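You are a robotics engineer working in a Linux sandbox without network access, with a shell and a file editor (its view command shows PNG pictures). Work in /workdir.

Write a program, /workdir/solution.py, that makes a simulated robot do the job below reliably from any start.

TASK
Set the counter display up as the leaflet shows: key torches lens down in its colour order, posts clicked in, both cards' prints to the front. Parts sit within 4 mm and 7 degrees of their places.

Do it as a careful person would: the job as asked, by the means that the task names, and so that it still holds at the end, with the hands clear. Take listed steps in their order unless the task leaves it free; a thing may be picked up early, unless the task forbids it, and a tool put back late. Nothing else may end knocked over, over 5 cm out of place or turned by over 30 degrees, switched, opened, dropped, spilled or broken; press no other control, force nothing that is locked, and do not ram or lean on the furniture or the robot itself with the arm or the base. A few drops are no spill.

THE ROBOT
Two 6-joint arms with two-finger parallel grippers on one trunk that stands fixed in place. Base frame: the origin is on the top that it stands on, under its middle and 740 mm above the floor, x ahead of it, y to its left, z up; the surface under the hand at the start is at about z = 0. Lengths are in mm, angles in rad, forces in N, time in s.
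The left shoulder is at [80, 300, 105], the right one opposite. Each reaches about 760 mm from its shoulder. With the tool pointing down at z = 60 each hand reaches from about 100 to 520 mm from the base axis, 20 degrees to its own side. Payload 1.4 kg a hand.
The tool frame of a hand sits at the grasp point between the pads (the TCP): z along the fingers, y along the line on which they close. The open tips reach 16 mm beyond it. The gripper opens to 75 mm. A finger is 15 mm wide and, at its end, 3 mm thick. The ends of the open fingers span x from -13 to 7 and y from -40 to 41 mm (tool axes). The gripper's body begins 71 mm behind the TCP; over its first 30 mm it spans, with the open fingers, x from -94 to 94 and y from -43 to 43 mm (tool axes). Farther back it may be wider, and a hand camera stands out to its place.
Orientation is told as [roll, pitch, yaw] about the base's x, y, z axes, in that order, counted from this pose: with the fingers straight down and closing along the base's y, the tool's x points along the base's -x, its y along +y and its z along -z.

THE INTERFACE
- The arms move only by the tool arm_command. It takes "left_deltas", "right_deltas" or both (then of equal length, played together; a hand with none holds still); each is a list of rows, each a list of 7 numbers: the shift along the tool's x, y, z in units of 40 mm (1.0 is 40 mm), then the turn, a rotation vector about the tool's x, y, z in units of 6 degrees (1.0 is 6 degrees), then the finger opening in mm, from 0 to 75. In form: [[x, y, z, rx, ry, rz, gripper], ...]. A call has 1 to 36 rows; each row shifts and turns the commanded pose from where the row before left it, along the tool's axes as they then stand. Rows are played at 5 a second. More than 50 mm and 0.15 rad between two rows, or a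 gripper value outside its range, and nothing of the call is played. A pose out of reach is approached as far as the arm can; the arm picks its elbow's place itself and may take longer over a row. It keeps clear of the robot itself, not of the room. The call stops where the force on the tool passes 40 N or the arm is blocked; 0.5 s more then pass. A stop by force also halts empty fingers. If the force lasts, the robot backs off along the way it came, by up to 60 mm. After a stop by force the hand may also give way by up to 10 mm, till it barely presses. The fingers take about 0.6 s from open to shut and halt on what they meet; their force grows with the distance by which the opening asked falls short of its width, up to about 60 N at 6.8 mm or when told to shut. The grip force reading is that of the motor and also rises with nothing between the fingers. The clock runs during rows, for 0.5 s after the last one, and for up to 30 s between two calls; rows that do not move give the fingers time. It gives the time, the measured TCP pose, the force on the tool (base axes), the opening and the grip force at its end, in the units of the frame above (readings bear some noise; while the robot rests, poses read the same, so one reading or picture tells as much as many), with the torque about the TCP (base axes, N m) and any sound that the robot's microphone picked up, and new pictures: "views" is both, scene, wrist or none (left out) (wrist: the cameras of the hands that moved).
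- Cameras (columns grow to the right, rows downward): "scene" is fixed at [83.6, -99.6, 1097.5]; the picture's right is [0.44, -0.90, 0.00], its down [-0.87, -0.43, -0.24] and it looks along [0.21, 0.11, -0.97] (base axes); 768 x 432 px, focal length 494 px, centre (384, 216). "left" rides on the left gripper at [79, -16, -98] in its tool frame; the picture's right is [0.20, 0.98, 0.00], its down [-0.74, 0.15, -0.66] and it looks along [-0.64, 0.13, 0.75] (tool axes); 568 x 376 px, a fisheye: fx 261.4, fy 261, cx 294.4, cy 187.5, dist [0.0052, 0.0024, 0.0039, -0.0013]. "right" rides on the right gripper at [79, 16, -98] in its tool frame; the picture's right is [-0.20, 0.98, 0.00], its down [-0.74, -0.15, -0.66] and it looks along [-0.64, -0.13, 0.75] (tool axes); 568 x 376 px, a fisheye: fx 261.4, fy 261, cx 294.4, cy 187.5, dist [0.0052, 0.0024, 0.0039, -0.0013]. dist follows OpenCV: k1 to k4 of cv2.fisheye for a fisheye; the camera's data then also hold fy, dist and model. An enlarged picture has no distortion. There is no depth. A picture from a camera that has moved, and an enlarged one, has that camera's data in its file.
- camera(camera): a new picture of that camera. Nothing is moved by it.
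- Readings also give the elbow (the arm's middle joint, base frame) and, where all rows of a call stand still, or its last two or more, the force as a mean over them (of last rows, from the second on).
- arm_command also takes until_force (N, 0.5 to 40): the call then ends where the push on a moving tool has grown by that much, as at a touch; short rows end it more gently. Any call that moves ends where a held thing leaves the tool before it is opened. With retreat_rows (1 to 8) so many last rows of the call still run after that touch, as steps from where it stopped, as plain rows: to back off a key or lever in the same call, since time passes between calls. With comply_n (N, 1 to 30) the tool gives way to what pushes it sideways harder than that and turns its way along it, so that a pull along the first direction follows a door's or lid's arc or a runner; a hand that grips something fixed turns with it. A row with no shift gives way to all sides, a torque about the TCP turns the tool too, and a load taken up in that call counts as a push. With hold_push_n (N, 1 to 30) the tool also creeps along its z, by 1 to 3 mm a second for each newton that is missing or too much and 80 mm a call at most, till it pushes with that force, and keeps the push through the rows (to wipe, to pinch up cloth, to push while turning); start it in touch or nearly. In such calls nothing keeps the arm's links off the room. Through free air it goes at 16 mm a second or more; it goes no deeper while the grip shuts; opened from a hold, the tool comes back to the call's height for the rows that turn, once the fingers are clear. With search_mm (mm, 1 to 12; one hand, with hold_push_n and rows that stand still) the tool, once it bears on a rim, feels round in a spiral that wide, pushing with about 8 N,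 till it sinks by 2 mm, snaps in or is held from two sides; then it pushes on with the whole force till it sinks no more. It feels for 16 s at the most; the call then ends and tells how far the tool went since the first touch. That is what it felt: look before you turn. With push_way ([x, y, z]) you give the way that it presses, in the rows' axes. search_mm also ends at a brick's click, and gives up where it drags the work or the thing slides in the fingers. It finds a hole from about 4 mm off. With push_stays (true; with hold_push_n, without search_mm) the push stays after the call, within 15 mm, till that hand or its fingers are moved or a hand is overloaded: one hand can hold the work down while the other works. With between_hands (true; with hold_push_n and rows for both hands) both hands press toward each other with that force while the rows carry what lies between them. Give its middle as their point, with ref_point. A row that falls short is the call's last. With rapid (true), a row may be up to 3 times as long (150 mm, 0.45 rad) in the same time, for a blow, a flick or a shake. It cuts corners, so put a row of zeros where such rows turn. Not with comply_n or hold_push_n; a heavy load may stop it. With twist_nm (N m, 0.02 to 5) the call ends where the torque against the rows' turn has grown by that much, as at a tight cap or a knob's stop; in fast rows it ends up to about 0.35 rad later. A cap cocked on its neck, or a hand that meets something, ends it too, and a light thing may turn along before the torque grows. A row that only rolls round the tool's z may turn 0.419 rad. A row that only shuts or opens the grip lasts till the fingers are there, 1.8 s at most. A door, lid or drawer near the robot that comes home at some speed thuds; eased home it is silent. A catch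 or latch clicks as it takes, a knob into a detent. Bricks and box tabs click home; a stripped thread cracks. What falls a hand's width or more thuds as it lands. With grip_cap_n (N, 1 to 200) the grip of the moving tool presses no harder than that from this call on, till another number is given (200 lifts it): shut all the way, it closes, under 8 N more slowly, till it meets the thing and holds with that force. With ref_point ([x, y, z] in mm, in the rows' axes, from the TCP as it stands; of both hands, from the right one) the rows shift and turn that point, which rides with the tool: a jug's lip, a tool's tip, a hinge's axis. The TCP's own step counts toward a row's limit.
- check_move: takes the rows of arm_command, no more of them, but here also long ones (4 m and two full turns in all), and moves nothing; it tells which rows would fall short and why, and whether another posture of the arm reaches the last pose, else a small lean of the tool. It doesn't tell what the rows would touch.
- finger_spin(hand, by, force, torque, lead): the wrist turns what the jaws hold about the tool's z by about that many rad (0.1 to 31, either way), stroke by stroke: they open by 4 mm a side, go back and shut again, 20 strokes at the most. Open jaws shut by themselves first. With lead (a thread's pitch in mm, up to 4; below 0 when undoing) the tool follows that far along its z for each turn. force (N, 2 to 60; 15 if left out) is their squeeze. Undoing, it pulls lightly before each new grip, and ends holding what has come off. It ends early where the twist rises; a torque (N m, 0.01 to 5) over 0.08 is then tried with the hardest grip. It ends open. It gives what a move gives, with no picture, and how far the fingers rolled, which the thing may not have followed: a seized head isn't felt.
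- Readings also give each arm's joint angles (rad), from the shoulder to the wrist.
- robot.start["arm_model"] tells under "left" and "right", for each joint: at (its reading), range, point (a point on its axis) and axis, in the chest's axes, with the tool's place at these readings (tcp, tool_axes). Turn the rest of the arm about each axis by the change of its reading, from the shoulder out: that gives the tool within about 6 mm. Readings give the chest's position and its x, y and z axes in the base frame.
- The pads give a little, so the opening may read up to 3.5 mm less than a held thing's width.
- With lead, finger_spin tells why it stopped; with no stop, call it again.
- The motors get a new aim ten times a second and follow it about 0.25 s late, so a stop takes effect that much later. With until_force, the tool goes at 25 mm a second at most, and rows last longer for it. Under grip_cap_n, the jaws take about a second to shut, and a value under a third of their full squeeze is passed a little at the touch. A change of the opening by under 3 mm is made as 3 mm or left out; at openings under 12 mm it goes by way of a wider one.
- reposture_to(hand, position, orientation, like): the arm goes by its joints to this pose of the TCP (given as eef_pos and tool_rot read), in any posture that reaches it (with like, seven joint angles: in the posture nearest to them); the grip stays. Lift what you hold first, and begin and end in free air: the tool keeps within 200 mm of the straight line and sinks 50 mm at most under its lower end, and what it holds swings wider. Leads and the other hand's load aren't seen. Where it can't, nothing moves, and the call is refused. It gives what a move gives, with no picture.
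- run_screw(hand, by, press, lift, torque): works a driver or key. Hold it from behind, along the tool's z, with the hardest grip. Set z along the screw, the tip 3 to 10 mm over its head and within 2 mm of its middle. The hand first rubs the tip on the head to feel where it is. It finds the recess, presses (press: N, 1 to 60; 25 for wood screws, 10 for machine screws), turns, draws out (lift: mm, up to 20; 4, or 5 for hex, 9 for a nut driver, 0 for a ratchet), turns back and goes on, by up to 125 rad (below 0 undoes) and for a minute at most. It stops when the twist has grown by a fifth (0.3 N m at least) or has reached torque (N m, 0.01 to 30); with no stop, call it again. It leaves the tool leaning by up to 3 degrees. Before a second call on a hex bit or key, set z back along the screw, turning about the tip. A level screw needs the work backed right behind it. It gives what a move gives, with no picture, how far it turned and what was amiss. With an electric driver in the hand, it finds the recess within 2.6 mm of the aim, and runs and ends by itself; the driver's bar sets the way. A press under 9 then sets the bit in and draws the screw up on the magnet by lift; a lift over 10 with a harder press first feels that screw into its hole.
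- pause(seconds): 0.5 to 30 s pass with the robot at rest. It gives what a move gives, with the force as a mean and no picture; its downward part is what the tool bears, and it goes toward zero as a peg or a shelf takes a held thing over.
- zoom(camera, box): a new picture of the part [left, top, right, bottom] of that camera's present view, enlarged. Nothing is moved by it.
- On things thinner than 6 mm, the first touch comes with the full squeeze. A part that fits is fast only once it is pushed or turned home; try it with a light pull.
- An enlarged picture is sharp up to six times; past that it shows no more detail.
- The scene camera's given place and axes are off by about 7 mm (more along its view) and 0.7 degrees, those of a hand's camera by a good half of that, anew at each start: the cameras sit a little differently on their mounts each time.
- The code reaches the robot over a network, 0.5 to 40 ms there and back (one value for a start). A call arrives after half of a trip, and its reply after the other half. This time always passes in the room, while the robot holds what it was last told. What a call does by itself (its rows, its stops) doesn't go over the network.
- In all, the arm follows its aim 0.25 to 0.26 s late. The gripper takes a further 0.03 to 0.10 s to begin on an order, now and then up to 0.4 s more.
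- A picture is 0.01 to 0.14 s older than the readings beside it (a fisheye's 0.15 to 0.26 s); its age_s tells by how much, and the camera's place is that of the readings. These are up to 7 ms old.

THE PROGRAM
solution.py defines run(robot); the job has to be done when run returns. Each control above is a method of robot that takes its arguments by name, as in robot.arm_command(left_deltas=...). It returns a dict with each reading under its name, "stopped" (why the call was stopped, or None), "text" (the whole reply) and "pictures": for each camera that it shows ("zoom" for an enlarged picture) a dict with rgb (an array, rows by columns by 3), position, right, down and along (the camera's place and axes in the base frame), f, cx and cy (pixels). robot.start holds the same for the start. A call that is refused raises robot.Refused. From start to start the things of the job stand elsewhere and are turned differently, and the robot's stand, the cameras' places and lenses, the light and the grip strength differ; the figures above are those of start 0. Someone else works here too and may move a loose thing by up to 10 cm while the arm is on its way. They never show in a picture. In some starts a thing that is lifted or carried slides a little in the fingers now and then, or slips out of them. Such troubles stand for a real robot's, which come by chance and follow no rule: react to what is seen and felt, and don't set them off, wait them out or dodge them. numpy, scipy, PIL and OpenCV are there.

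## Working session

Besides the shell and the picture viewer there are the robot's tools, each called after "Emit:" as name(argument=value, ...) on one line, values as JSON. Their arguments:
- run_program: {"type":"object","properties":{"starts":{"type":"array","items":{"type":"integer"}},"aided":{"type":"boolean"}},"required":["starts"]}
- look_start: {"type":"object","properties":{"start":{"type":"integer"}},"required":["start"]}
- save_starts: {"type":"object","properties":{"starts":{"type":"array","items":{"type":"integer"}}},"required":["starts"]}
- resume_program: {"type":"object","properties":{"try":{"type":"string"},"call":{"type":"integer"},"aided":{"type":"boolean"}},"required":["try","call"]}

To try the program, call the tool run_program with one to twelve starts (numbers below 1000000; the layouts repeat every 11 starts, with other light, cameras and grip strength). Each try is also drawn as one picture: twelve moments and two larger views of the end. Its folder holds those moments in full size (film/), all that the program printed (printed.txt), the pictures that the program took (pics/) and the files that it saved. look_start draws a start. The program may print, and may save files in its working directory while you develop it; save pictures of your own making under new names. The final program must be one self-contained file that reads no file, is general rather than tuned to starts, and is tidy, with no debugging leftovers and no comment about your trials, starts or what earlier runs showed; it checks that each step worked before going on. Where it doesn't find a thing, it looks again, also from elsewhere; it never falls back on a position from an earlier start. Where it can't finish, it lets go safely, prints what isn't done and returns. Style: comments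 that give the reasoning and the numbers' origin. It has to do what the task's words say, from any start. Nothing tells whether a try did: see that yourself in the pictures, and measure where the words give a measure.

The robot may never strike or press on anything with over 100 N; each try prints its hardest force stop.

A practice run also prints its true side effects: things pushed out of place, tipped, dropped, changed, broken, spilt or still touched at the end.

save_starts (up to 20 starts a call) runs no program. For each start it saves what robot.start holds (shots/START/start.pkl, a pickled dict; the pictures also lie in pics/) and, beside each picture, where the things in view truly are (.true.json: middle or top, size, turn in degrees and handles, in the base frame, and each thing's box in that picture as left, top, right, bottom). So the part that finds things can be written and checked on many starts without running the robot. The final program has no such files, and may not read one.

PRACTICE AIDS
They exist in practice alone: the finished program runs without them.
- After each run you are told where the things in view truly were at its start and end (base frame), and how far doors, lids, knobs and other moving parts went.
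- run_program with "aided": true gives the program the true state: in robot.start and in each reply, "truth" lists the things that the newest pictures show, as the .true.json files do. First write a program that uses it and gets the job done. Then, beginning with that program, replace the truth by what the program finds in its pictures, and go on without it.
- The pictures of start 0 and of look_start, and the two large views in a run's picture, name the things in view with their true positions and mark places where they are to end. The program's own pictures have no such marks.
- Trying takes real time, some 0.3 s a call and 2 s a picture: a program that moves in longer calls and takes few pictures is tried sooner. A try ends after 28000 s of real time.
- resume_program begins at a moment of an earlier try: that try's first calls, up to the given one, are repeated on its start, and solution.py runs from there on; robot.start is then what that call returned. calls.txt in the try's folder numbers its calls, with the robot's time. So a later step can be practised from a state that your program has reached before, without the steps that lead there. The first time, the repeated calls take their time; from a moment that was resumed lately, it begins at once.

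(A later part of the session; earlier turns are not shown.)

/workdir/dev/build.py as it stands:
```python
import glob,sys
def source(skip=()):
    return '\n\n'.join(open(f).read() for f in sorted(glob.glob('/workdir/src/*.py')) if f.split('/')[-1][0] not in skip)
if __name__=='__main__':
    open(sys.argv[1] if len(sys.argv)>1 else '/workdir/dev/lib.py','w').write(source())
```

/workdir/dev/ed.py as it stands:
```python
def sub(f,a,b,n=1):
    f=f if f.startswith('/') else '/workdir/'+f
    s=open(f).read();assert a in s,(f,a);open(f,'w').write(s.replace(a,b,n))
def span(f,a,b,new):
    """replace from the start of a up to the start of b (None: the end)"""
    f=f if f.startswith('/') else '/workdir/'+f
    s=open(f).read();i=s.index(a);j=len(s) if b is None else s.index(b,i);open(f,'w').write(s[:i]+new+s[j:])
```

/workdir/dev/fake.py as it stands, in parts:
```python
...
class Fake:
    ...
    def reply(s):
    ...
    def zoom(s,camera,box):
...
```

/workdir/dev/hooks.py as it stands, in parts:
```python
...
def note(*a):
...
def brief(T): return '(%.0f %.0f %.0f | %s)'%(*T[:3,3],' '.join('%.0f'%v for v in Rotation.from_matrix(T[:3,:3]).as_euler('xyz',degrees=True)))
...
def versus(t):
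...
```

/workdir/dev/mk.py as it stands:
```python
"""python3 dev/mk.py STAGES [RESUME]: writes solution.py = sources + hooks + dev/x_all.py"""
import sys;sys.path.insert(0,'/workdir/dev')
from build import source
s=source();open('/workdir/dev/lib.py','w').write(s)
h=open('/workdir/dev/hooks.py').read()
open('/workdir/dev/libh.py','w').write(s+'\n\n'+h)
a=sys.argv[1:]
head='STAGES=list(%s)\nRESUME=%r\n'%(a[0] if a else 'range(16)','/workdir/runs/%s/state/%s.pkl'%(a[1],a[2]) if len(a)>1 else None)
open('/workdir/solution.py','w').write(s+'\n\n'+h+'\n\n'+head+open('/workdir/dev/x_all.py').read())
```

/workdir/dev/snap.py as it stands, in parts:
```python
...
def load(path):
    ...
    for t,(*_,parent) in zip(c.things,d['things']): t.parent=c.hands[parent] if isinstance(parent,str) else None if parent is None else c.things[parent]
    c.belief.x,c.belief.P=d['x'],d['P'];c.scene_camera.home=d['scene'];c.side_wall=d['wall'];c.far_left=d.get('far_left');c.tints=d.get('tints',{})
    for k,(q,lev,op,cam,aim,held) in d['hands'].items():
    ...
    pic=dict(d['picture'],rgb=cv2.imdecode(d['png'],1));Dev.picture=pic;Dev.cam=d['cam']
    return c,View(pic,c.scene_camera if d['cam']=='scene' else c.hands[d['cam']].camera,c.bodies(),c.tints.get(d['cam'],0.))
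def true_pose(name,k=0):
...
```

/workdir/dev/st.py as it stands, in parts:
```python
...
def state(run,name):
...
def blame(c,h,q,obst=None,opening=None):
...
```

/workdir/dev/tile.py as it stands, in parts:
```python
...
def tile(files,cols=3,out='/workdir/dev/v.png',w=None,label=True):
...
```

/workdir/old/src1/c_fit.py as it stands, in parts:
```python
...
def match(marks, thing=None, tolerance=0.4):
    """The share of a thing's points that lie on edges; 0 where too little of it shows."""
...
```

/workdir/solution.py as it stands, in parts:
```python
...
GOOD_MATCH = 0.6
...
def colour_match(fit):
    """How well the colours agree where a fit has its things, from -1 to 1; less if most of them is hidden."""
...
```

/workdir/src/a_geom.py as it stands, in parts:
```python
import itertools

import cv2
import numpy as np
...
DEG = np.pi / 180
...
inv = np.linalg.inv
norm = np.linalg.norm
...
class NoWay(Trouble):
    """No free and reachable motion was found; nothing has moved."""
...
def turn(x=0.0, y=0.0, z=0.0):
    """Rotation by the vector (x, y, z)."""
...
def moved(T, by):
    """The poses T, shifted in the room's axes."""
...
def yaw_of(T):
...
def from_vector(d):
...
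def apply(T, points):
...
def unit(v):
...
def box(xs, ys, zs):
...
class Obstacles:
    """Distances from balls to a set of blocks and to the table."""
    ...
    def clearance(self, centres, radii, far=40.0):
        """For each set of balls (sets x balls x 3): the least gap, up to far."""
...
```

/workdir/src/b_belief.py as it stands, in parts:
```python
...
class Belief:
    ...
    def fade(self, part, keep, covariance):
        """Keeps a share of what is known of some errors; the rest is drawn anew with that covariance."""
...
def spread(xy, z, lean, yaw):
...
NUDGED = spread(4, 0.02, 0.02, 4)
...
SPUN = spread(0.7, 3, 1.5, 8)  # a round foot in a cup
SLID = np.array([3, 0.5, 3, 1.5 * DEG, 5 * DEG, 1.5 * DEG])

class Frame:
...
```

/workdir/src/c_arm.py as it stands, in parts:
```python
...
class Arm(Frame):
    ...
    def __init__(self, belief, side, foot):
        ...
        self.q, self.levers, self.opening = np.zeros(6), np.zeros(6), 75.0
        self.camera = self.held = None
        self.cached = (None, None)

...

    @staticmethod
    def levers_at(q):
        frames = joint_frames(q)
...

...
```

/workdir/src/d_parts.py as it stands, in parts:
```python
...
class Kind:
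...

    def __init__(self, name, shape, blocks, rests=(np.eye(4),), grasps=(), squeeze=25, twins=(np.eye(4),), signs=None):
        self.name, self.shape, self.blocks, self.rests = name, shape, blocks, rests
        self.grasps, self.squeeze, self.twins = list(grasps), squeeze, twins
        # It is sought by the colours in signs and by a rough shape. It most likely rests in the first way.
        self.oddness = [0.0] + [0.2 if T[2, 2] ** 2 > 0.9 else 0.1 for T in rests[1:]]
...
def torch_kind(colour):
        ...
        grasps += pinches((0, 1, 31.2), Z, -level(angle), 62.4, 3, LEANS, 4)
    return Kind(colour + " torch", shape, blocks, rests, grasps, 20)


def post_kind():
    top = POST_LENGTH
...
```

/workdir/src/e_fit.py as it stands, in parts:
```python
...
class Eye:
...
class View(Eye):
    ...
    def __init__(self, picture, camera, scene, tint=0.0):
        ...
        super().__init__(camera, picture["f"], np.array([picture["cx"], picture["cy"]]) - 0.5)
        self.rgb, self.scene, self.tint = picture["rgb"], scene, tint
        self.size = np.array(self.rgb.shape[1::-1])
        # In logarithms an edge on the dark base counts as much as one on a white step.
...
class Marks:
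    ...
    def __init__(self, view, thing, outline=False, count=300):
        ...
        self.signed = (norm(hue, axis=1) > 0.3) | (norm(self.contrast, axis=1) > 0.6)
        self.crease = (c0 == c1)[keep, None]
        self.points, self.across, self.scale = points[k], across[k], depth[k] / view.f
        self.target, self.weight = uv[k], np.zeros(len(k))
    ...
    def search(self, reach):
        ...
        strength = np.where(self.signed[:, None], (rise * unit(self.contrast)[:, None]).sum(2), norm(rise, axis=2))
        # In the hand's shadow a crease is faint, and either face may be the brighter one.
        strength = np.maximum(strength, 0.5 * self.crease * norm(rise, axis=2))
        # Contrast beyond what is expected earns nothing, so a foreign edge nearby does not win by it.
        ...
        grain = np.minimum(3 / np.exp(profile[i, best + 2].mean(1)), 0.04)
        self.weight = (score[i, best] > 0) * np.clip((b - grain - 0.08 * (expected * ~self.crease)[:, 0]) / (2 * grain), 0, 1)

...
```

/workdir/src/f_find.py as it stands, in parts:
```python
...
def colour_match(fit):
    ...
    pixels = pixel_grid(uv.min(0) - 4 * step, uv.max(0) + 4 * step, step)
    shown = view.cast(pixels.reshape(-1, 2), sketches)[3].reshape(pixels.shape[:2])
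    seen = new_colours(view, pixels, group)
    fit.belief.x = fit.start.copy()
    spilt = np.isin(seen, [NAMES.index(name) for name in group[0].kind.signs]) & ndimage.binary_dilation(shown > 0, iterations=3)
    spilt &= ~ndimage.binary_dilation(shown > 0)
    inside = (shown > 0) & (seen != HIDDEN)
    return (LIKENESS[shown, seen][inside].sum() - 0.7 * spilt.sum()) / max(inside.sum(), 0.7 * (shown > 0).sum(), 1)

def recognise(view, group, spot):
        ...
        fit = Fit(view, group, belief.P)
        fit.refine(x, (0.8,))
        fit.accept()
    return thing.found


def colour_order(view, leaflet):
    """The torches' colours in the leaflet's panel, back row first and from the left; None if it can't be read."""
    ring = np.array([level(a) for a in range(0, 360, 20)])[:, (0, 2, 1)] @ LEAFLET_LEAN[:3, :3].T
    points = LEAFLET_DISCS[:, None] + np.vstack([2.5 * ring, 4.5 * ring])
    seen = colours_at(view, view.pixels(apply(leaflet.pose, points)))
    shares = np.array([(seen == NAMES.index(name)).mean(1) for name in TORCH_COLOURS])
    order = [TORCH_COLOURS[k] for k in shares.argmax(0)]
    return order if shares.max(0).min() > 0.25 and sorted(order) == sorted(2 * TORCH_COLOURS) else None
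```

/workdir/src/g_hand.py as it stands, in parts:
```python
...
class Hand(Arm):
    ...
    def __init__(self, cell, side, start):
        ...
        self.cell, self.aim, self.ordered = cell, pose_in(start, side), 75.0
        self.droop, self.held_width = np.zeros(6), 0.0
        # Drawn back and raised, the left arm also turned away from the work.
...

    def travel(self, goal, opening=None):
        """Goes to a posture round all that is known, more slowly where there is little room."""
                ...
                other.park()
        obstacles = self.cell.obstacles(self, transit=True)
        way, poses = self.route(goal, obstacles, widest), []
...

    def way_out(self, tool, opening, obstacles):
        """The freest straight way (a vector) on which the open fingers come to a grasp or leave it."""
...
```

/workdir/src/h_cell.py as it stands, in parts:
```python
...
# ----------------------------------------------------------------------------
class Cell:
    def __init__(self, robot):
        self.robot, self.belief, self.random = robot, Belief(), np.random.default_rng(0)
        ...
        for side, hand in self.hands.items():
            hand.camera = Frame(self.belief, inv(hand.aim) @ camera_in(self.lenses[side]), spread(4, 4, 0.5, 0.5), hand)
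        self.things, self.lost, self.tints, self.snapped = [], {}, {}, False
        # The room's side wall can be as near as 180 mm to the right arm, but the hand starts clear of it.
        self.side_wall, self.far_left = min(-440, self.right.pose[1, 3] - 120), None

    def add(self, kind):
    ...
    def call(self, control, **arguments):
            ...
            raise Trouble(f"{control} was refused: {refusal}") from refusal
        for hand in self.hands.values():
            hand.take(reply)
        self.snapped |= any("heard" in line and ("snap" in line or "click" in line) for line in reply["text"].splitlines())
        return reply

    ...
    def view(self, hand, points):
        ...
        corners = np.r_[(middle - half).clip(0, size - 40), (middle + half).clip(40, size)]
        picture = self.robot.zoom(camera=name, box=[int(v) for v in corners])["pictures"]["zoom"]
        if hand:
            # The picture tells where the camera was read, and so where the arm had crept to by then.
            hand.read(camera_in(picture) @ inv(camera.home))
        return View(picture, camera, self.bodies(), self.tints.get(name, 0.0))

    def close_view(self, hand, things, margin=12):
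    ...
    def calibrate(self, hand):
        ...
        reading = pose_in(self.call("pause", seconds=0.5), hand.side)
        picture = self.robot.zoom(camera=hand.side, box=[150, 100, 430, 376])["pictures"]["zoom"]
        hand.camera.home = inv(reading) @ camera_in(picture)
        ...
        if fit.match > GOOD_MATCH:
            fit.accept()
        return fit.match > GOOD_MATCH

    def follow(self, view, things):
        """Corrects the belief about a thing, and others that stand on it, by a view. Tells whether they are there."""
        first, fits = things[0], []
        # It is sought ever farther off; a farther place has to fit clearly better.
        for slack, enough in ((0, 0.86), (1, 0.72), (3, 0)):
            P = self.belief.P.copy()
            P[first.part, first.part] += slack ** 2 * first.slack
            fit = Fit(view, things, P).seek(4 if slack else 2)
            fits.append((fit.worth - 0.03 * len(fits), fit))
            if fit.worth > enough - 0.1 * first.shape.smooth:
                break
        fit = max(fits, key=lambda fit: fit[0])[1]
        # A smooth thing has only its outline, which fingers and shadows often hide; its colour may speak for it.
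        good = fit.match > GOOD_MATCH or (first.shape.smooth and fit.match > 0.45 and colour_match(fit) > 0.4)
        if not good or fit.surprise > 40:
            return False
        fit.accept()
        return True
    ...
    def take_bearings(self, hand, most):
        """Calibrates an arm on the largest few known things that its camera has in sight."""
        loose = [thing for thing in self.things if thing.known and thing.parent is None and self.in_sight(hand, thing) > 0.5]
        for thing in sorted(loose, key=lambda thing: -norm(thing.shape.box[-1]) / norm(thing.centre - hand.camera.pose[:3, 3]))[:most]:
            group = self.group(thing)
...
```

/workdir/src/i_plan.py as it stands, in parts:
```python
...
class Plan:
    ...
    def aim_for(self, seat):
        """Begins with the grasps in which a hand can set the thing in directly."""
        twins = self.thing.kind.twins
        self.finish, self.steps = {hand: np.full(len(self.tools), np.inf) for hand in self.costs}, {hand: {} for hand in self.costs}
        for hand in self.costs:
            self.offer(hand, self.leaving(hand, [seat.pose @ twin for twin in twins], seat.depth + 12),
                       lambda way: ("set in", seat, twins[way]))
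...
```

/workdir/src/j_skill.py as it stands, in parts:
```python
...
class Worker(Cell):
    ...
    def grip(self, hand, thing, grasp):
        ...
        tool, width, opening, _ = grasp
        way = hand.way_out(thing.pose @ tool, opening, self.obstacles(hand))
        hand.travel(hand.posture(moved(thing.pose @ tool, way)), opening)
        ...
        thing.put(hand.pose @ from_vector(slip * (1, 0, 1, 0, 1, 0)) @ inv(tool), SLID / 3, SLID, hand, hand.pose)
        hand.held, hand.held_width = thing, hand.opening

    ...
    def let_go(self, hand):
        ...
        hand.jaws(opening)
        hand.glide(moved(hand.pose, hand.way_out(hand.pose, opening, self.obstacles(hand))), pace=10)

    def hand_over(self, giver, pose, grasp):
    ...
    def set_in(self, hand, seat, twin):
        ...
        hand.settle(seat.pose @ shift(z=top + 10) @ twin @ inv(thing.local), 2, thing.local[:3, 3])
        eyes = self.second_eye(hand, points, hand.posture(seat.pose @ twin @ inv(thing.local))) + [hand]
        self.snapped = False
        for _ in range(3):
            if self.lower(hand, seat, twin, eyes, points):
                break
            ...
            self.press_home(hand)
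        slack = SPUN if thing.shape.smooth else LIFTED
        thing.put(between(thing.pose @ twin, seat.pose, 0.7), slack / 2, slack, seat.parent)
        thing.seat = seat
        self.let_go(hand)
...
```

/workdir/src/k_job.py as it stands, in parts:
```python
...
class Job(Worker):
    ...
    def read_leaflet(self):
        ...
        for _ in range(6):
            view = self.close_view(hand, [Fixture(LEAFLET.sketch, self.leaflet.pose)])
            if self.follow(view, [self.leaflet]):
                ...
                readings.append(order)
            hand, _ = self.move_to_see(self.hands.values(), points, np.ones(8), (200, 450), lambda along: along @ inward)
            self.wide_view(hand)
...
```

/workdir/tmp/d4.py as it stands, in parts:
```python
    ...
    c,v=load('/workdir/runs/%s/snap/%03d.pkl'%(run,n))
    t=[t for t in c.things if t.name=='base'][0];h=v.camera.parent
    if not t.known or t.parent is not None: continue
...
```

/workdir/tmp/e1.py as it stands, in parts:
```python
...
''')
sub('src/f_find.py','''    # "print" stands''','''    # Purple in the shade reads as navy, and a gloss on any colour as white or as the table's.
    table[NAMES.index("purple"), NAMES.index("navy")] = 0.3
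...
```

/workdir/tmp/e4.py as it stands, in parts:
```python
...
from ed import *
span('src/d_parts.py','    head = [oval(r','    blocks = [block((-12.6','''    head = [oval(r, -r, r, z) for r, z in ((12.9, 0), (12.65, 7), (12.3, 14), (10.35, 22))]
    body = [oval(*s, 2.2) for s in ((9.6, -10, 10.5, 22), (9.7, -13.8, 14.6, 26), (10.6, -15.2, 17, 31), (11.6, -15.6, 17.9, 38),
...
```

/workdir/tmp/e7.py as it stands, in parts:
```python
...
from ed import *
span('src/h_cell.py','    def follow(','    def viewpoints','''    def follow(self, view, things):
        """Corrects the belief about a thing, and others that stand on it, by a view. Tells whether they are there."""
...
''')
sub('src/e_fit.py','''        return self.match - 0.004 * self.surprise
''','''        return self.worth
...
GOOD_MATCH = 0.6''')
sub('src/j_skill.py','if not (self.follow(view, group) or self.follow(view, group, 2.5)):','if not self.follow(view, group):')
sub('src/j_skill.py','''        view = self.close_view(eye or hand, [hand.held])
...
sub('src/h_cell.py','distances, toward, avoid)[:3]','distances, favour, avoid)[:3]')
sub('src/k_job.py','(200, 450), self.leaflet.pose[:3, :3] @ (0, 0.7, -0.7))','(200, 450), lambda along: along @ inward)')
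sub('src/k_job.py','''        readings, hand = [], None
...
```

View /workdir/dev/v.png

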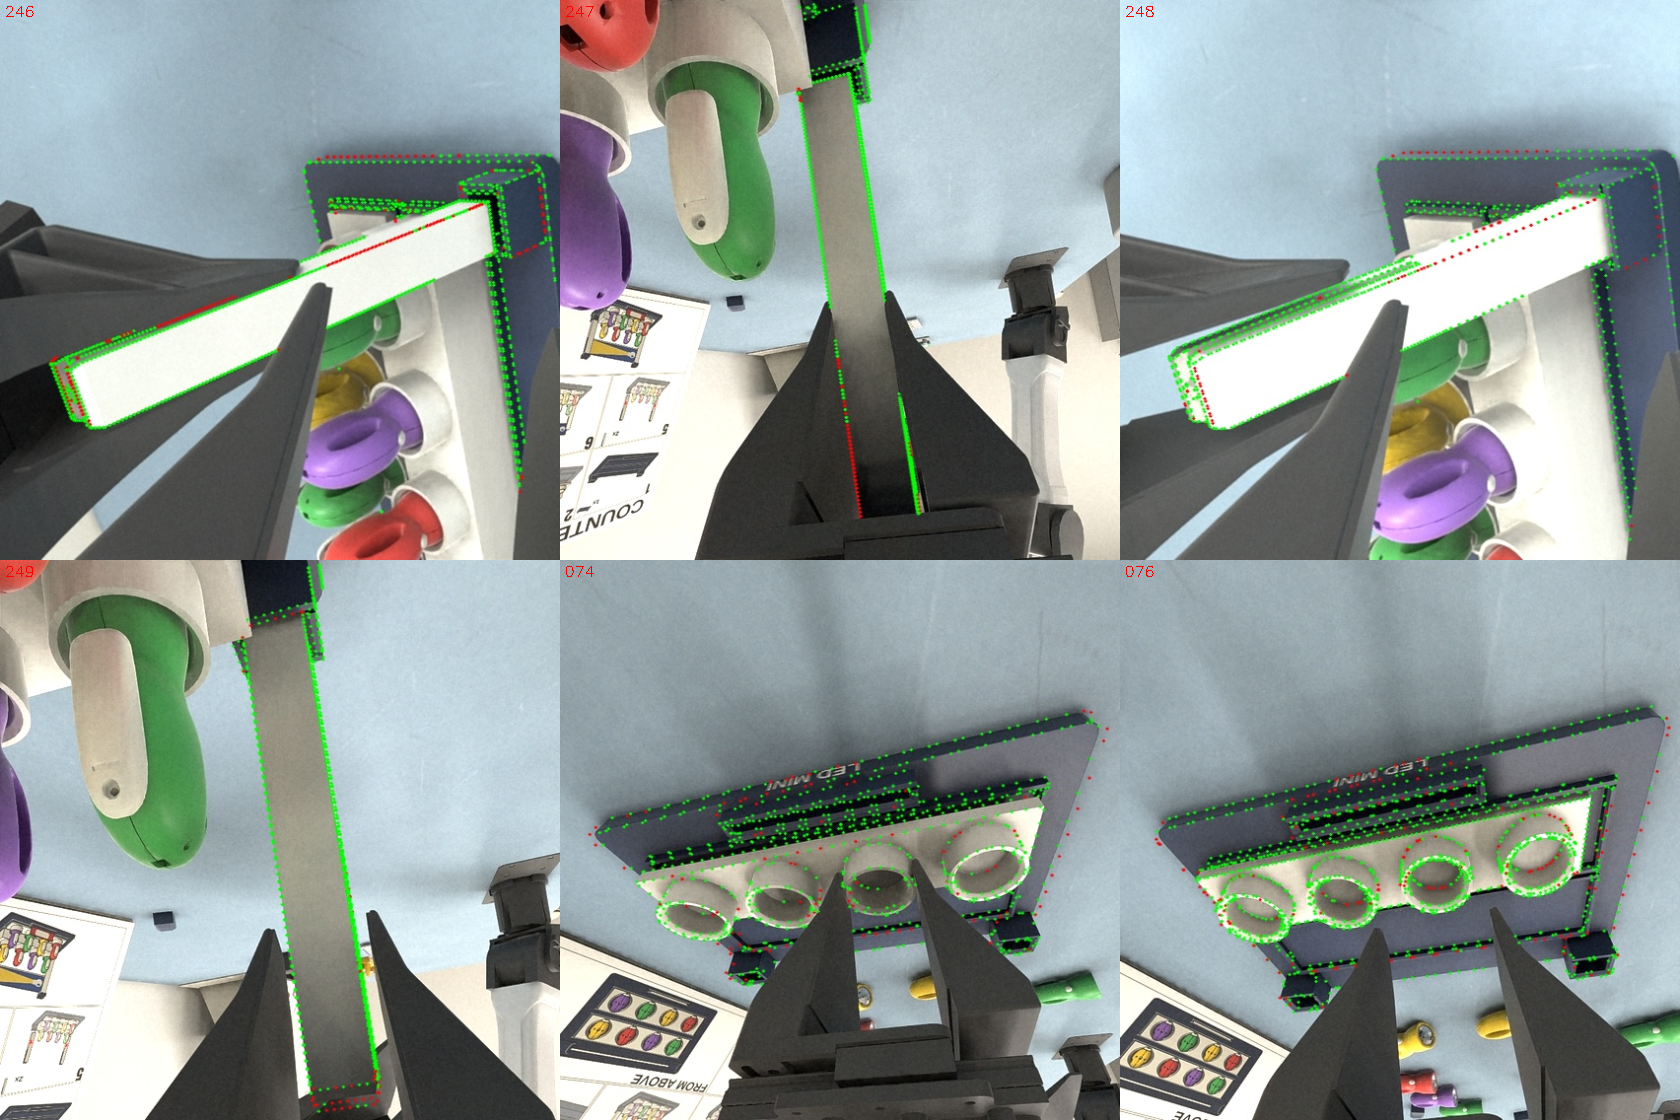

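```bash
cd /workdir; cp -r src src_w6; python3 - <<'E'
import sys;sys.path.insert(0,'dev')
from ed import *
sub('src/a_geom.py','import itertools\n','import itertools\nimport time\n')
# --- arm slack
sub('src/c_arm.py','''        self.camera = self.held = None
''','''        self.camera = self.lens = self.held = None
''')
sub('src/c_arm.py','''    @staticmethod
    def levers_at(q):''','''    def doubt(self, P, times):
        """Widens a covariance by what a false fit may have done to the calibration: some 2 mm at the hand."""
        P[self.part, self.part] += np.diag((times * spread(1, 1, 0.05, 0.05)) ** 2)
        P[self.zeros, self.zeros] += np.diag((times * np.array([0.1, 0.15, 0.15, 0.3, 0.3, 0.3]) * DEG) ** 2)

    @staticmethod
    def levers_at(q):''')
sub('src/b_belief.py','''SLID = np.array(''','''CAUGHT = spread(0.2, 0.1, 0.4, 0.3)  # a post that has clicked in
SLID = np.array(''')
sub('src/h_cell.py','''spread(4, 4, 0.5, 0.5), hand)
        self.things, self.lost, self.tints, self.snapped = [], {}, {}, False
''','''spread(4, 4, 0.5, 0.5), hand)
        for hand in self.hands.values():
            hand.lens = Frame(self.belief, np.eye(4), PICTURE_ERROR, hand.camera)
        self.things, self.lost, self.tints, self.snapped, self.stirred = [], {}, {}, False, False
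''')
sub('src/h_cell.py','''class Cell:
''','''# Each picture of a hand's camera seems to be taken from a slightly different place, since no shape is exact.
# With that in the belief, a picture tells mainly how the things in it lie to each other.
PICTURE_ERROR = spread(0.5, 0.7, 0.1, 0.1)


class Cell:
''')
sub('src/h_cell.py','''        self.snapped |= any(''','''        self.stirred = control == "arm_command"
        self.snapped |= any(''')
sub('src/h_cell.py','''        picture = self.robot.zoom(camera=name, box=[int(v) for v in corners])["pictures"]["zoom"]
        if hand:
            # The picture tells where the camera was read, and so where the arm had crept to by then.
            hand.read(camera_in(picture) @ inv(camera.home))
        return View(picture, camera, self.bodies(), self.tints.get(name, 0.0))
''','''        # A picture is up to 0.26 s old, and the arm ends its move as much later than its last row.
        if self.stirred:
            time.sleep(0.4)
        picture = self.call("zoom", camera=name, box=[int(v) for v in corners])["pictures"]["zoom"]
        if hand:
            # The picture tells where the camera was read, and so where the arm had crept to by then.
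            hand.read(camera_in(picture) @ inv(camera.home))
            self.belief.fade(hand.lens.part, 0.0, np.diag(PICTURE_ERROR ** 2))
        return View(picture, hand.lens if hand else camera, self.bodies(), self.tints.get(name, 0.0))
''')
sub('src/h_cell.py','''        for hand in self.hands.values():
            hand.take(reply)
''','''        for hand in self.hands.values():
            if control != "zoom":
                hand.take(reply)
''')
sub('src/h_cell.py','self.robot.zoom(camera=hand.side, box=[150, 100, 430, 376])','self.call("zoom", camera=hand.side, box=[150, 100, 430, 376])')
sub('src/h_cell.py','for line in reply["text"].splitlines())','for line in reply.get("text", "").splitlines())')
span('src/h_cell.py','''        first, fits = things[0], []''','''        fit = max(fits''','''        first, fits = things[0], []
        # The arm that holds it, or else the one that looks, may be off too, unless this view has just shown it true.
        arms = [hand for hand in self.hands.values() if first.rides_on(hand) != view.camera.rides_on(hand)
                and (first.rides_on(hand) or not view.anchored)]
        # It is sought ever farther off; a farther place has to fit clearly better.
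        for slack, enough in ((0, 0.86), (1, 0.8), (3, 0)):
            P = self.belief.P.copy()
            P[first.part, first.part] += slack ** 2 * first.slack
            for arm in arms:
                arm.doubt(P, slack)
            fit = Fit(view, things, P).seek(4 if slack else 2)
            fits.append((fit.worth - 0.03 * len(fits), fit))
            if fit.worth > enough - 0.1 * first.shape.smooth:
                break
''')
sub('src/h_cell.py','''        fit.accept()
        return True

    def viewpoints''','''        fit.accept()
        view.anchored = True
        return True

    def viewpoints''')
sub('src/e_fit.py','''        self.rgb, self.scene, self.tint = picture["rgb"], scene, tint
''','''        self.rgb, self.scene, self.tint, self.anchored = picture["rgb"], scene, tint, False
''')
sub('src/e_fit.py','''        self.crease = (c0 == c1)[keep, None]
''','''        # So may any edge of a crease, and the outline of a glossy thing, which mirrors what lies behind it.
        self.faint = (c0 == c1)[keep, None] | (shape.smooth and not outline)
''')
sub('src/e_fit.py','''        # In the hand's shadow a crease is faint, and either face may be the brighter one.
        strength = np.maximum(strength, 0.5 * self.crease * norm(rise, axis=2))''','''        strength = np.maximum(strength, 0.5 * self.faint * norm(rise, axis=2))''')
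sub('src/e_fit.py','~self.crease','~self.faint')
sub('src/h_cell.py','''        loose = [thing for thing in self.things if thing.known and thing.parent is None and self.in_sight(hand, thing) > 0.5]
''','''        loose = [thing for thing in self.things if thing.known and thing.parent is None and thing.kind is not LEAFLET
                 and self.in_sight(hand, thing) > 0.5]
''')
# --- colours
span('src/f_find.py','''    shown = view.cast(pixels.reshape(-1, 2), sketches)[3]''','''    spilt &= ''','''    shown = view.cast(pixels.reshape(-1, 2), sketches)[3].reshape(pixels.shape[:2])
    others = [body for body in view.scene if body not in group]
    foremost = view.cast(pixels.reshape(-1, 2), sketches + others)[1].reshape(shown.shape)
    seen = np.where(ndimage.binary_dilation(foremost >= len(group)) | ~view.holds(pixels), HIDDEN, colours_at(view, pixels))
    fit.belief.x = fit.start.copy()
    spilt = np.isin(seen, [NAMES.index(name) for name in group[0].kind.signs]) & ndimage.binary_dilation(shown > 0, iterations=3)
''')
sub('src/f_find.py','''        fit.refine(x, (0.8,))
        fit.accept()
    return thing.found
''','''        fit.refine(x, (0.8,))
        if thing.kind is LEAFLET:
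            # Its drawing is not known exactly enough to calibrate a camera by it.
            thing.put(pose @ from_vector(fit.x[thing.part]), 2 * NUDGED, spread(8, 6, 1, 3))
        else:
            fit.accept()
    return thing.found
''')
span('src/f_find.py','def colour_order(view, leaflet):','''    shares = ''','''def colour_order(view, leaflet):
    """The torches' colours in the leaflet's panel, back row first and from the left; None if it can't be read."""
    belief, P = leaflet.belief, leaflet.belief.P.copy()
    P[leaflet.part, leaflet.part] += leaflet.slack
    fit = Fit(view, [leaflet], P).seek()
    if fit.match < 0.5:
        return None
    ring = np.array([level(a) for a in range(0, 360, 20)])[:, (0, 2, 1)] @ LEAFLET_LEAN[:3, :3].T
    points = LEAFLET_DISCS[:, None] + np.vstack([2.5 * ring, 4.5 * ring])
    belief.x = fit.x
    seen = colours_at(view, view.pixels(apply(leaflet.pose, points)))
    belief.x = fit.start
''')
span('src/k_job.py','''            view = self.close_view(hand, [Fixture(LEAFLET.sketch''','''            hand, _ = self.move_to_see(self.hands.values(), points, np.ones(8)''','''            order = colour_order(self.close_view(hand, [Fixture(LEAFLET.sketch, self.leaflet.pose)]), self.leaflet)
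            if order and order in readings:
                self.order = order
                self.places = self.seats()
                return
            readings.append(order)
''')
# --- ways out
span('src/g_hand.py','''    def way_out(self''',None,'''    def way_out(self, tool, opening):
        """The freest straight way (a vector) on which the open fingers come to a grasp or leave it."""
        self.make_room(self.posture(tool[None]), opening)
        obstacles, back = self.cell.obstacles(self), tool[:3, :3] @ FINGER_BACK
        # Straight back or up is best; else any way will do that keeps the fingers in their planes.
        ways = [back, Z, -tool[:3, 2], unit(Z - tool[:3, 2])] + [(tool @ turn(y=a * DEG))[:3, 2] for a in range(0, 360, 30)]
        options = []
        for (k, way), length in itertools.product(enumerate(ways), (28, 50)):
            q = self.posture(moved(tool, np.outer(np.linspace(0.15, 1, 7), way * length)))
            spare = leeway(q).min()
            if spare > min(0.01, leeway(self.posture(tool))):
                gaps = self.clearance(q, obstacles, opening, True)
                worth = min(gaps.min(), 3) * 2 + min(gaps[-1], 10) / 2 + min(gaps[-1], 25) / 8 + min(spare, 0.1) * 30 + length / 25
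                options.append((worth - 1.5 * (k > 3), way * length))
        worth, way = max(options, key=lambda option: option[0], default=(-np.inf, None))
        if worth < -20:
            raise NoWay(f"the {self.side} arm has no way in or out")
        return way

    def back_out(self):
        """Draws the open fingers back, farther if they are still beside something."""
        for _ in range(3):
            self.glide(moved(self.pose, self.way_out(self.pose, self.opening)), pace=10)
            if self.clearance(self.q[None], self.cell.obstacles(self), self.opening, True)[0] > 6:
                return
''')
span('src/g_hand.py','''    def travel(self''','''        obstacles = self.cell.obstacles(self, transit=True)''','''    def make_room(self, postures, opening):
        """Parks the other arm if it is idle and in the way of these postures."""
        other = self.cell.other(self)
        if other.held is None and np.abs(other.q - other.rest).max() > 0.1:
            if self.clearance(postures, Obstacles(other.blocks(), -np.inf), opening, load=self.load()).min() < 30:
                other.park()

    def travel(self, goal, opening=None):
        """Goes to a posture round all that is known, more slowly where there is little room."""
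        widest = max(opening or 0, self.opening)
        if goal is not self.rest:
            self.make_room(np.linspace(self.q, goal, 20), widest)
''')
sub('src/j_skill.py','hand.way_out(thing.pose @ tool, opening, self.obstacles(hand))','hand.way_out(thing.pose @ tool, opening)')
sub('src/j_skill.py','''        hand.glide(moved(hand.pose, hand.way_out(hand.pose, opening, self.obstacles(hand))), pace=10)
''','''        hand.back_out()
''')
# --- steady grasps
sub('src/d_parts.py','''twins=(np.eye(4),), signs=None):''','''twins=(np.eye(4),), signs=None,
                 flats=None):''')
sub('src/d_parts.py','''        self.grasps, self.squeeze, self.twins = list(grasps), squeeze, twins
''','''        # If flats is given, it is steady enough to be set in only with the pads closing along that axis.
        self.grasps, self.squeeze, self.twins, self.flats = list(grasps), squeeze, twins, flats
''')
sub('src/d_parts.py','shape, blocks, rests, grasps, 20)\n\n\ndef post_kind','shape, blocks, rests, grasps, 20, flats=X)\n\n\ndef post_kind')
sub('src/i_plan.py','''        twins = self.thing.kind.twins
''','''        twins, flats = self.thing.kind.twins, self.thing.kind.flats
        unsteady = np.zeros(len(self.tools)) if flats is None else 30.0 * (np.abs(self.tools[:, :3, 1] @ flats) < 0.9)
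        if self.holder:
            unsteady[-1] += 6 * self.holder.failures
''')
sub('src/i_plan.py','for twin in twins], seat.depth + 12),','for twin in twins], seat.depth + 12) + unsteady,')
sub('src/g_hand.py','self.droop, self.held_width = np.zeros(6), 0.0','self.droop, self.held_width, self.failures = np.zeros(6), 0.0, 0')
sub('src/j_skill.py','hand.held, hand.held_width = thing, hand.opening','hand.held, hand.held_width, hand.failures = thing, hand.opening, 0')
sub('src/j_skill.py','''        self.snapped = False
        for _ in range(3):''','''        self.snapped = False
        hand.failures += 1  # till it lets go
        for _ in range(3):''')
span('src/j_skill.py','''        slack = SPUN if''','''        thing.seat = seat''','''        slack = CAUGHT if seat.catch else SPUN if thing.shape.smooth else LIFTED
        spun = yaw_of(inv(seat.pose) @ thing.pose) * thing.shape.smooth
        thing.put(seat.pose @ turn(z=spun), slack / 2, slack, seat.parent)
''')
sub('src/j_skill.py','''        for hand in self.hands.values():
            if hand.held is not None and hand.emptied():''','''        for hand in self.hands.values():
            hand.doubt(self.belief.P, 0.0 if isinstance(trouble, NoWay) else 0.5)
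            if hand.held is not None and hand.emptied():''')
sub('src/j_skill.py','''        eyes = self.second_eye(hand, points, hand''','''        mouth = apply(seat.pose, box((-x, 0, x), (-y, 0, y), (top + 2, top + 15)))
        eyes = self.second_eye(hand, mouth, hand''')
# dev
sub('dev/snap.py','''    c.belief.x,c.belief.P=d['x'],d['P'];''','''    if len(d['x'])<len(c.belief.x):
        keep=np.r_[0:c.left.lens.part.start,c.right.lens.part.stop:len(c.belief.x)];x=c.belief.x.copy();P=c.belief.P.copy();x[keep]=d['x'];P[np.ix_(keep,keep)]=d['P'];d['x'],d['P']=x,P
    c.belief.x,c.belief.P=d['x'],d['P'];''')
sub('dev/snap.py',"c.hands[d['cam']].camera","c.hands[d['cam']].lens")
E
python3 dev/mk.py; cd tmp; sed -i 's/h=v.camera.parent/h=v.camera.parent.parent/' d1.py d4.py; cat > d5.py <<'E'
"""follow on given views: RUN n:name ..."""
import sys;sys.path.insert(0,'/workdir/dev')
from snap import *
L.note=lambda *a:print(*a)
run=sys.argv[1];fs=[]
for a in sys.argv[2:]:
    n,*nms=a.split(':');c,v=load('/workdir/runs/%s/snap/%03d.pkl'%(run,int(n)));v.n=int(n);print('--',n)
    for nm in nms:
        t=min([t for t in c.things if nm in t.name and t.known],key=lambda t:norm(v.pixels(t.centre)-v.size/2)+norm(t.centre-v.camera.pose[:3,3])-1000*isinstance(t.parent,Arm))
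        if nm=='leaflet': print(colour_order(v,t))
        else: print('   ',c.follow(v,[t]+[s for s in c.things if s.parent is t and 'step' in s.name]),brief(t.pose),versus(t))
    fs.append('look/%03d.jpg'%int(n))
os.system('python3 /workdir/dev/tile.py %d %d '%((3,600) if len(fs)<7 else (4,460))+' '.join(fs))
E
export OMP_NUM_THREADS=1; python3 d5.py 023_start1 33:leaflet 35:leaflet 37:leaflet 38:base 46:base 47:base;  python3 d5.py 023_start2 72:base:low 73:base:low 74:base:low; python3 d5.py 023_start4 198:base:red 199:base:red
```

```text
-- 33
  fit scene leaflet match 0.84 surprise 0 n 252 moved 0.4/0.5
['green', 'purple', 'red', 'yellow', 'red', 'yellow', 'green', 'purple']
-- 35
  fit right leaflet match 0.56 surprise 4 n 284 moved 6.8/0.5
['green', 'purple', 'red', 'yellow', 'red', 'yellow', 'green', 'purple']
-- 37
  fit right leaflet match 0.66 surprise 3 n 285 moved 5.4/0.4
['green', 'purple', 'red', 'yellow', 'red', 'yellow', 'green', 'purple']
-- 38
  fit right base match 0.63 surprise 18 n 353 moved 5.3/0.5
  fit right base match 0.84 surprise 10 n 365 moved 7.2/0.3
  fit right base match 0.81 surprise 2 n 364 moved 7.4/0.3
    True (367 -112 -0 | -0 0 4) vs truth [ 4.9 -4.4 -0. ] yaw -0.4 tilt 0
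-- 46
  fit right base match 0.57 surprise 14 n 351 moved 4.9/0.4
  fit right base match 0.83 surprise 11 n 362 moved 7.1/0.1
  fit right base match 0.84 surprise 2 n 359 moved 7.3/0.2
    True (367 -112 -0 | 0 -0 4) vs truth [ 5.1 -4.  -0. ] yaw -0.4 tilt 0
-- 47
  fit right base match 0.55 surprise 1 n 254 moved 1.0/0.1
  fit right base match 0.84 surprise 10 n 331 moved 7.1/0.2
    True (367 -109 -0 | 0 0 4) vs truth [ 5.4 -1.  -0. ] yaw -0.3 tilt 0
-- 72
  fit right base match 0.58 surprise 2 n 246 moved 1.2/0.4
  fit right base match 0.88 surprise 2 n 242 moved 3.0/0.5
    True (310 -289 -0 | 0 -0 -5) vs truth [-1.7 -2.5 -0. ] yaw -0.2 tilt 0
  fit right low step match 0.74 surprise 1 n 329 moved 0.4/0.1
  fit right low step match 0.90 surprise 2 n 320 moved 1.8/1.1
    True (308 -320 23 | -1 0 -4) vs truth [-1.  -2.4 -0. ] yaw -179.3 tilt 1
-- 73
  fit left base match 0.86 surprise 9 n 235 moved 3.2/0.2
  fit left base match 0.90 surprise 1 n 233 moved 3.5/0.4
    True (312 -290 -0 | -0 -0 -5) vs truth [ 0.4 -2.9 -0. ] yaw -0.1 tilt 0
  fit left low step match 0.39 surprise 0 n 286 moved 0.1/0.0
  fit left low step match 0.88 surprise 1 n 285 moved 3.2/1.2
    True (312 -321 20 | -1 0 -5) vs truth [ 0.1 -2.3  0.7] yaw 179.9 tilt 1
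-- 74
  fit right base match 0.65 surprise 12 n 236 moved 2.9/0.3
  fit right base match 0.86 surprise 2 n 241 moved 3.6/0.3
    True (312 -291 -0 | 0 -0 -6) vs truth [ 0.  -4.3 -0. ] yaw -0.5 tilt 0
  fit right low step match 0.88 surprise 0 n 341 moved 0.2/0.1
    True (312 -323 19 | -0 0 -5) vs truth [-0.3 -4.7 -0.1] yaw 179.8 tilt 1
-- 198
  fit left base++ match 0.93 surprise 5 n 474 moved 1.8/0.3
    True (261 -143 0 | -0 0 3) vs truth [-3.  -1.3  0. ] yaw 0.4 tilt 0
  fit left red torch match 0.87 surprise 1 n 125 moved 0.3/0.2
    True (190 -177 38 | -0 -0 4) vs truth [-2.9 -1.   1.4]
-- 199
  fit right base++ match 0.92 surprise 3 n 838 moved 1.7/0.2
    True (261 -143 0 | -0 0 3) vs truth [-2.9 -1.3  0. ] yaw 0.4 tilt 0
  fit right red torch match 0.96 surprise 1 n 272 moved 0.4/0.1
    True (190 -178 39 | -0 -0 4) vs truth [-3.5 -2.   1.9]
```

```bash
cd /workdir; python3 - <<'E'
import sys;sys.path.insert(0,'dev')
from ed import *
span('src/h_cell.py','''        # A smooth thing has only its outline''','''        fit.accept()
        view.anchored''','''        # A smooth thing has only its outline, for which other edges may pass, so its colour has to show too.
        if fit.match < GOOD_MATCH or fit.surprise > 40 or (first.shape.smooth and colour_match(fit) < 0.25):
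            return False
''')
E
cat >> dev/hooks.py <<'E'

_fo=Cell.follow
def _follow(s,view,things):
    r=_fo(s,view,things)
    if not r: note('  UNSEEN',things[0].name)
    return r
Cell.follow=_follow
E
cat > dev/sum.py <<'E'
"""sum.py RUN [start]: the troubles of a batch, or with a start the plan steps too"""
import sys,re,glob,os
run=sys.argv[1]
for d in sorted(glob.glob('/workdir/runs/%s_start%s'%(run,sys.argv[2] if len(sys.argv)>2 else '*')),key=lambda d:int(d.split('start')[1])):
    if not os.path.exists(d+'/log.txt'): continue
    L=open(d+'/log.txt').read().split('\n');out=[];last=None;done=[];cur=''
    for i,l in enumerate(L):
        m=re.match(r'\[(\d+) c(\d+) (\d+)s\] (.*)',l)
        if not m:
            if 'Error' in l: out.append(l)
            continue
        n,c,t,s=m.groups();k=None
        if s.startswith('PLAN'): cur=' '.join(s.split(' cost')[0].split()[1:]);k=s.split(' at ')[0] if len(sys.argv)>2 else None
        if 'TROUBLE' in s and not (i and 'TROUBLE' in L[i-1]): k='TR '+s.split('TROUBLE ')[1]
        elif 'lower False' in s: k='lowerF '+cur
        elif '>>' in s and 'snap' not in s: k=s.strip()[:150]
        elif s.startswith('> lose') or s.startswith('> clear_away') or s.startswith('> move rack'): k=s[2:]
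        if k:
            if k==last: out[-1]+=',%s'%n
            else: out.append('%s @L%d v%s'%(k,i+1,n))
            last=k
    print('==',d.split('/')[-1],'views',n,'calls',c,t,'s unseen',sum('UNSEEN' in l for l in L),'steps',sum('] PLAN' in l for l in L),'|',open(d+'/printed.txt').read().strip().split('\n')[-2][:100] if os.path.exists(d+'/printed.txt') else '')
    for o in out[:int(os.environ.get('N',14))]: print('   ',o[:200])
    if len(out)>int(os.environ.get('N',14)): print('    ...',len(out))
E
python3 dev/mk.py; python3 -c "import runpy;runpy.run_path('solution.py');print('ok')"; python3 dev/sum.py 023 | head -30; df -h /workdir | tail -1; du -sh runs/023_start4 runs; cd tmp; cat > d3.py <<'E'
import sys;sys.path.insert(0,'/workdir/dev')
from st import *
c=state('023_start2','end');h=c.right
for _ in range(3):
    w=h.way_out(h.pose,h.opening);q=h.posture(moved(h.pose,w));print(w,blame(c,h,q),leeway(q));h.q=q;h.levers=h.levers_at(q)
E
OMP_NUM_THREADS=1 python3 d3.py
```

```text
ok
== 023_start1 views 255 calls 376 612 s unseen 0 steps 13 | Not in place: low step, tall step, green torch, purple torch, red torch, yellow torch, red torch, ye
    lose base @L76 v38
    TR the base is not where it was @L77 v38
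    TR the fingers shut to 0 mm on the base, not to 9 mm @L97 v47
    lose base @L113 v50
    TR the base is not where it was @L114 v50
    lose base @L135 v60
    TR the base is not where it was @L136 v60
    lose base @L149 v68
    TR the base is not where it was @L150 v68
    lose base @L171 v78
    TR the base is not where it was @L172 v78
    lose base @L192 v88
    TR the base is not where it was @L193 v88
    lose base @L216 v109
    ... 44
== 023_start2 views 249 calls 653 1274 s unseen 0 steps 44 | Not in place: post, header card, cap, cap, price card
    lowerF purple torch right set in @L399 v123,127
    TR no free way for the right arm @L971 v249,249,249,249,249,249,249,249,249,249,249,249,249,249
== 023_start4 views 374 calls 1077 1769 s unseen 0 steps 74 | Not in place: cap, price card
    clear_away low step @L68 v40
    TR the left arm has no way in or out @L72 v40
    clear_away low step @L77 v40
    lowerF purple torch right set in @L361 v96,100,104
    TR the purple torch does not go into its seat @L405 v104
    lowerF purple torch right set in @L441 v110,114,118
    TR the purple torch does not go into its seat @L487 v118
    lowerF purple torch right set in @L518 v124,128,132
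    TR the purple torch does not go into its seat @L566 v132
    lowerF purple torch right set in @L591 v138,142,146
/dev/vda        252G  4.3G   77G   6% /
550M	runs/023_start4
2.2G	runs
[ 3.48 35.02 35.52] [(11.3, 'post'), (40.0, 'arm'), (40.0, 'base'), (40.0, 'cap')] 0.2007851204825153
[ 0.  0. 28.] [(31.4, 'post'), (40.0, 'arm'), (40.0, 'base'), (40.0, 'cap')] 0.09901420015606921
[  3.21  35.38 -35.19] [(30.9, 'post'), (40.0, 'arm'), (40.0, 'base'), (40.0, 'cap')] 0.26867926906184536
```

```bash
cd /workdir; cat >> dev/hooks.py <<'E'

def print(*a,**k):
    if a and str(a[0]).endswith('trying again'): note('SAY',*a)
    else: builtins.print(*a,**k)
E
python3 dev/mk.py; python3 -c "import runpy;runpy.run_path('solution.py');print('ok')"
```

```text
ok
```

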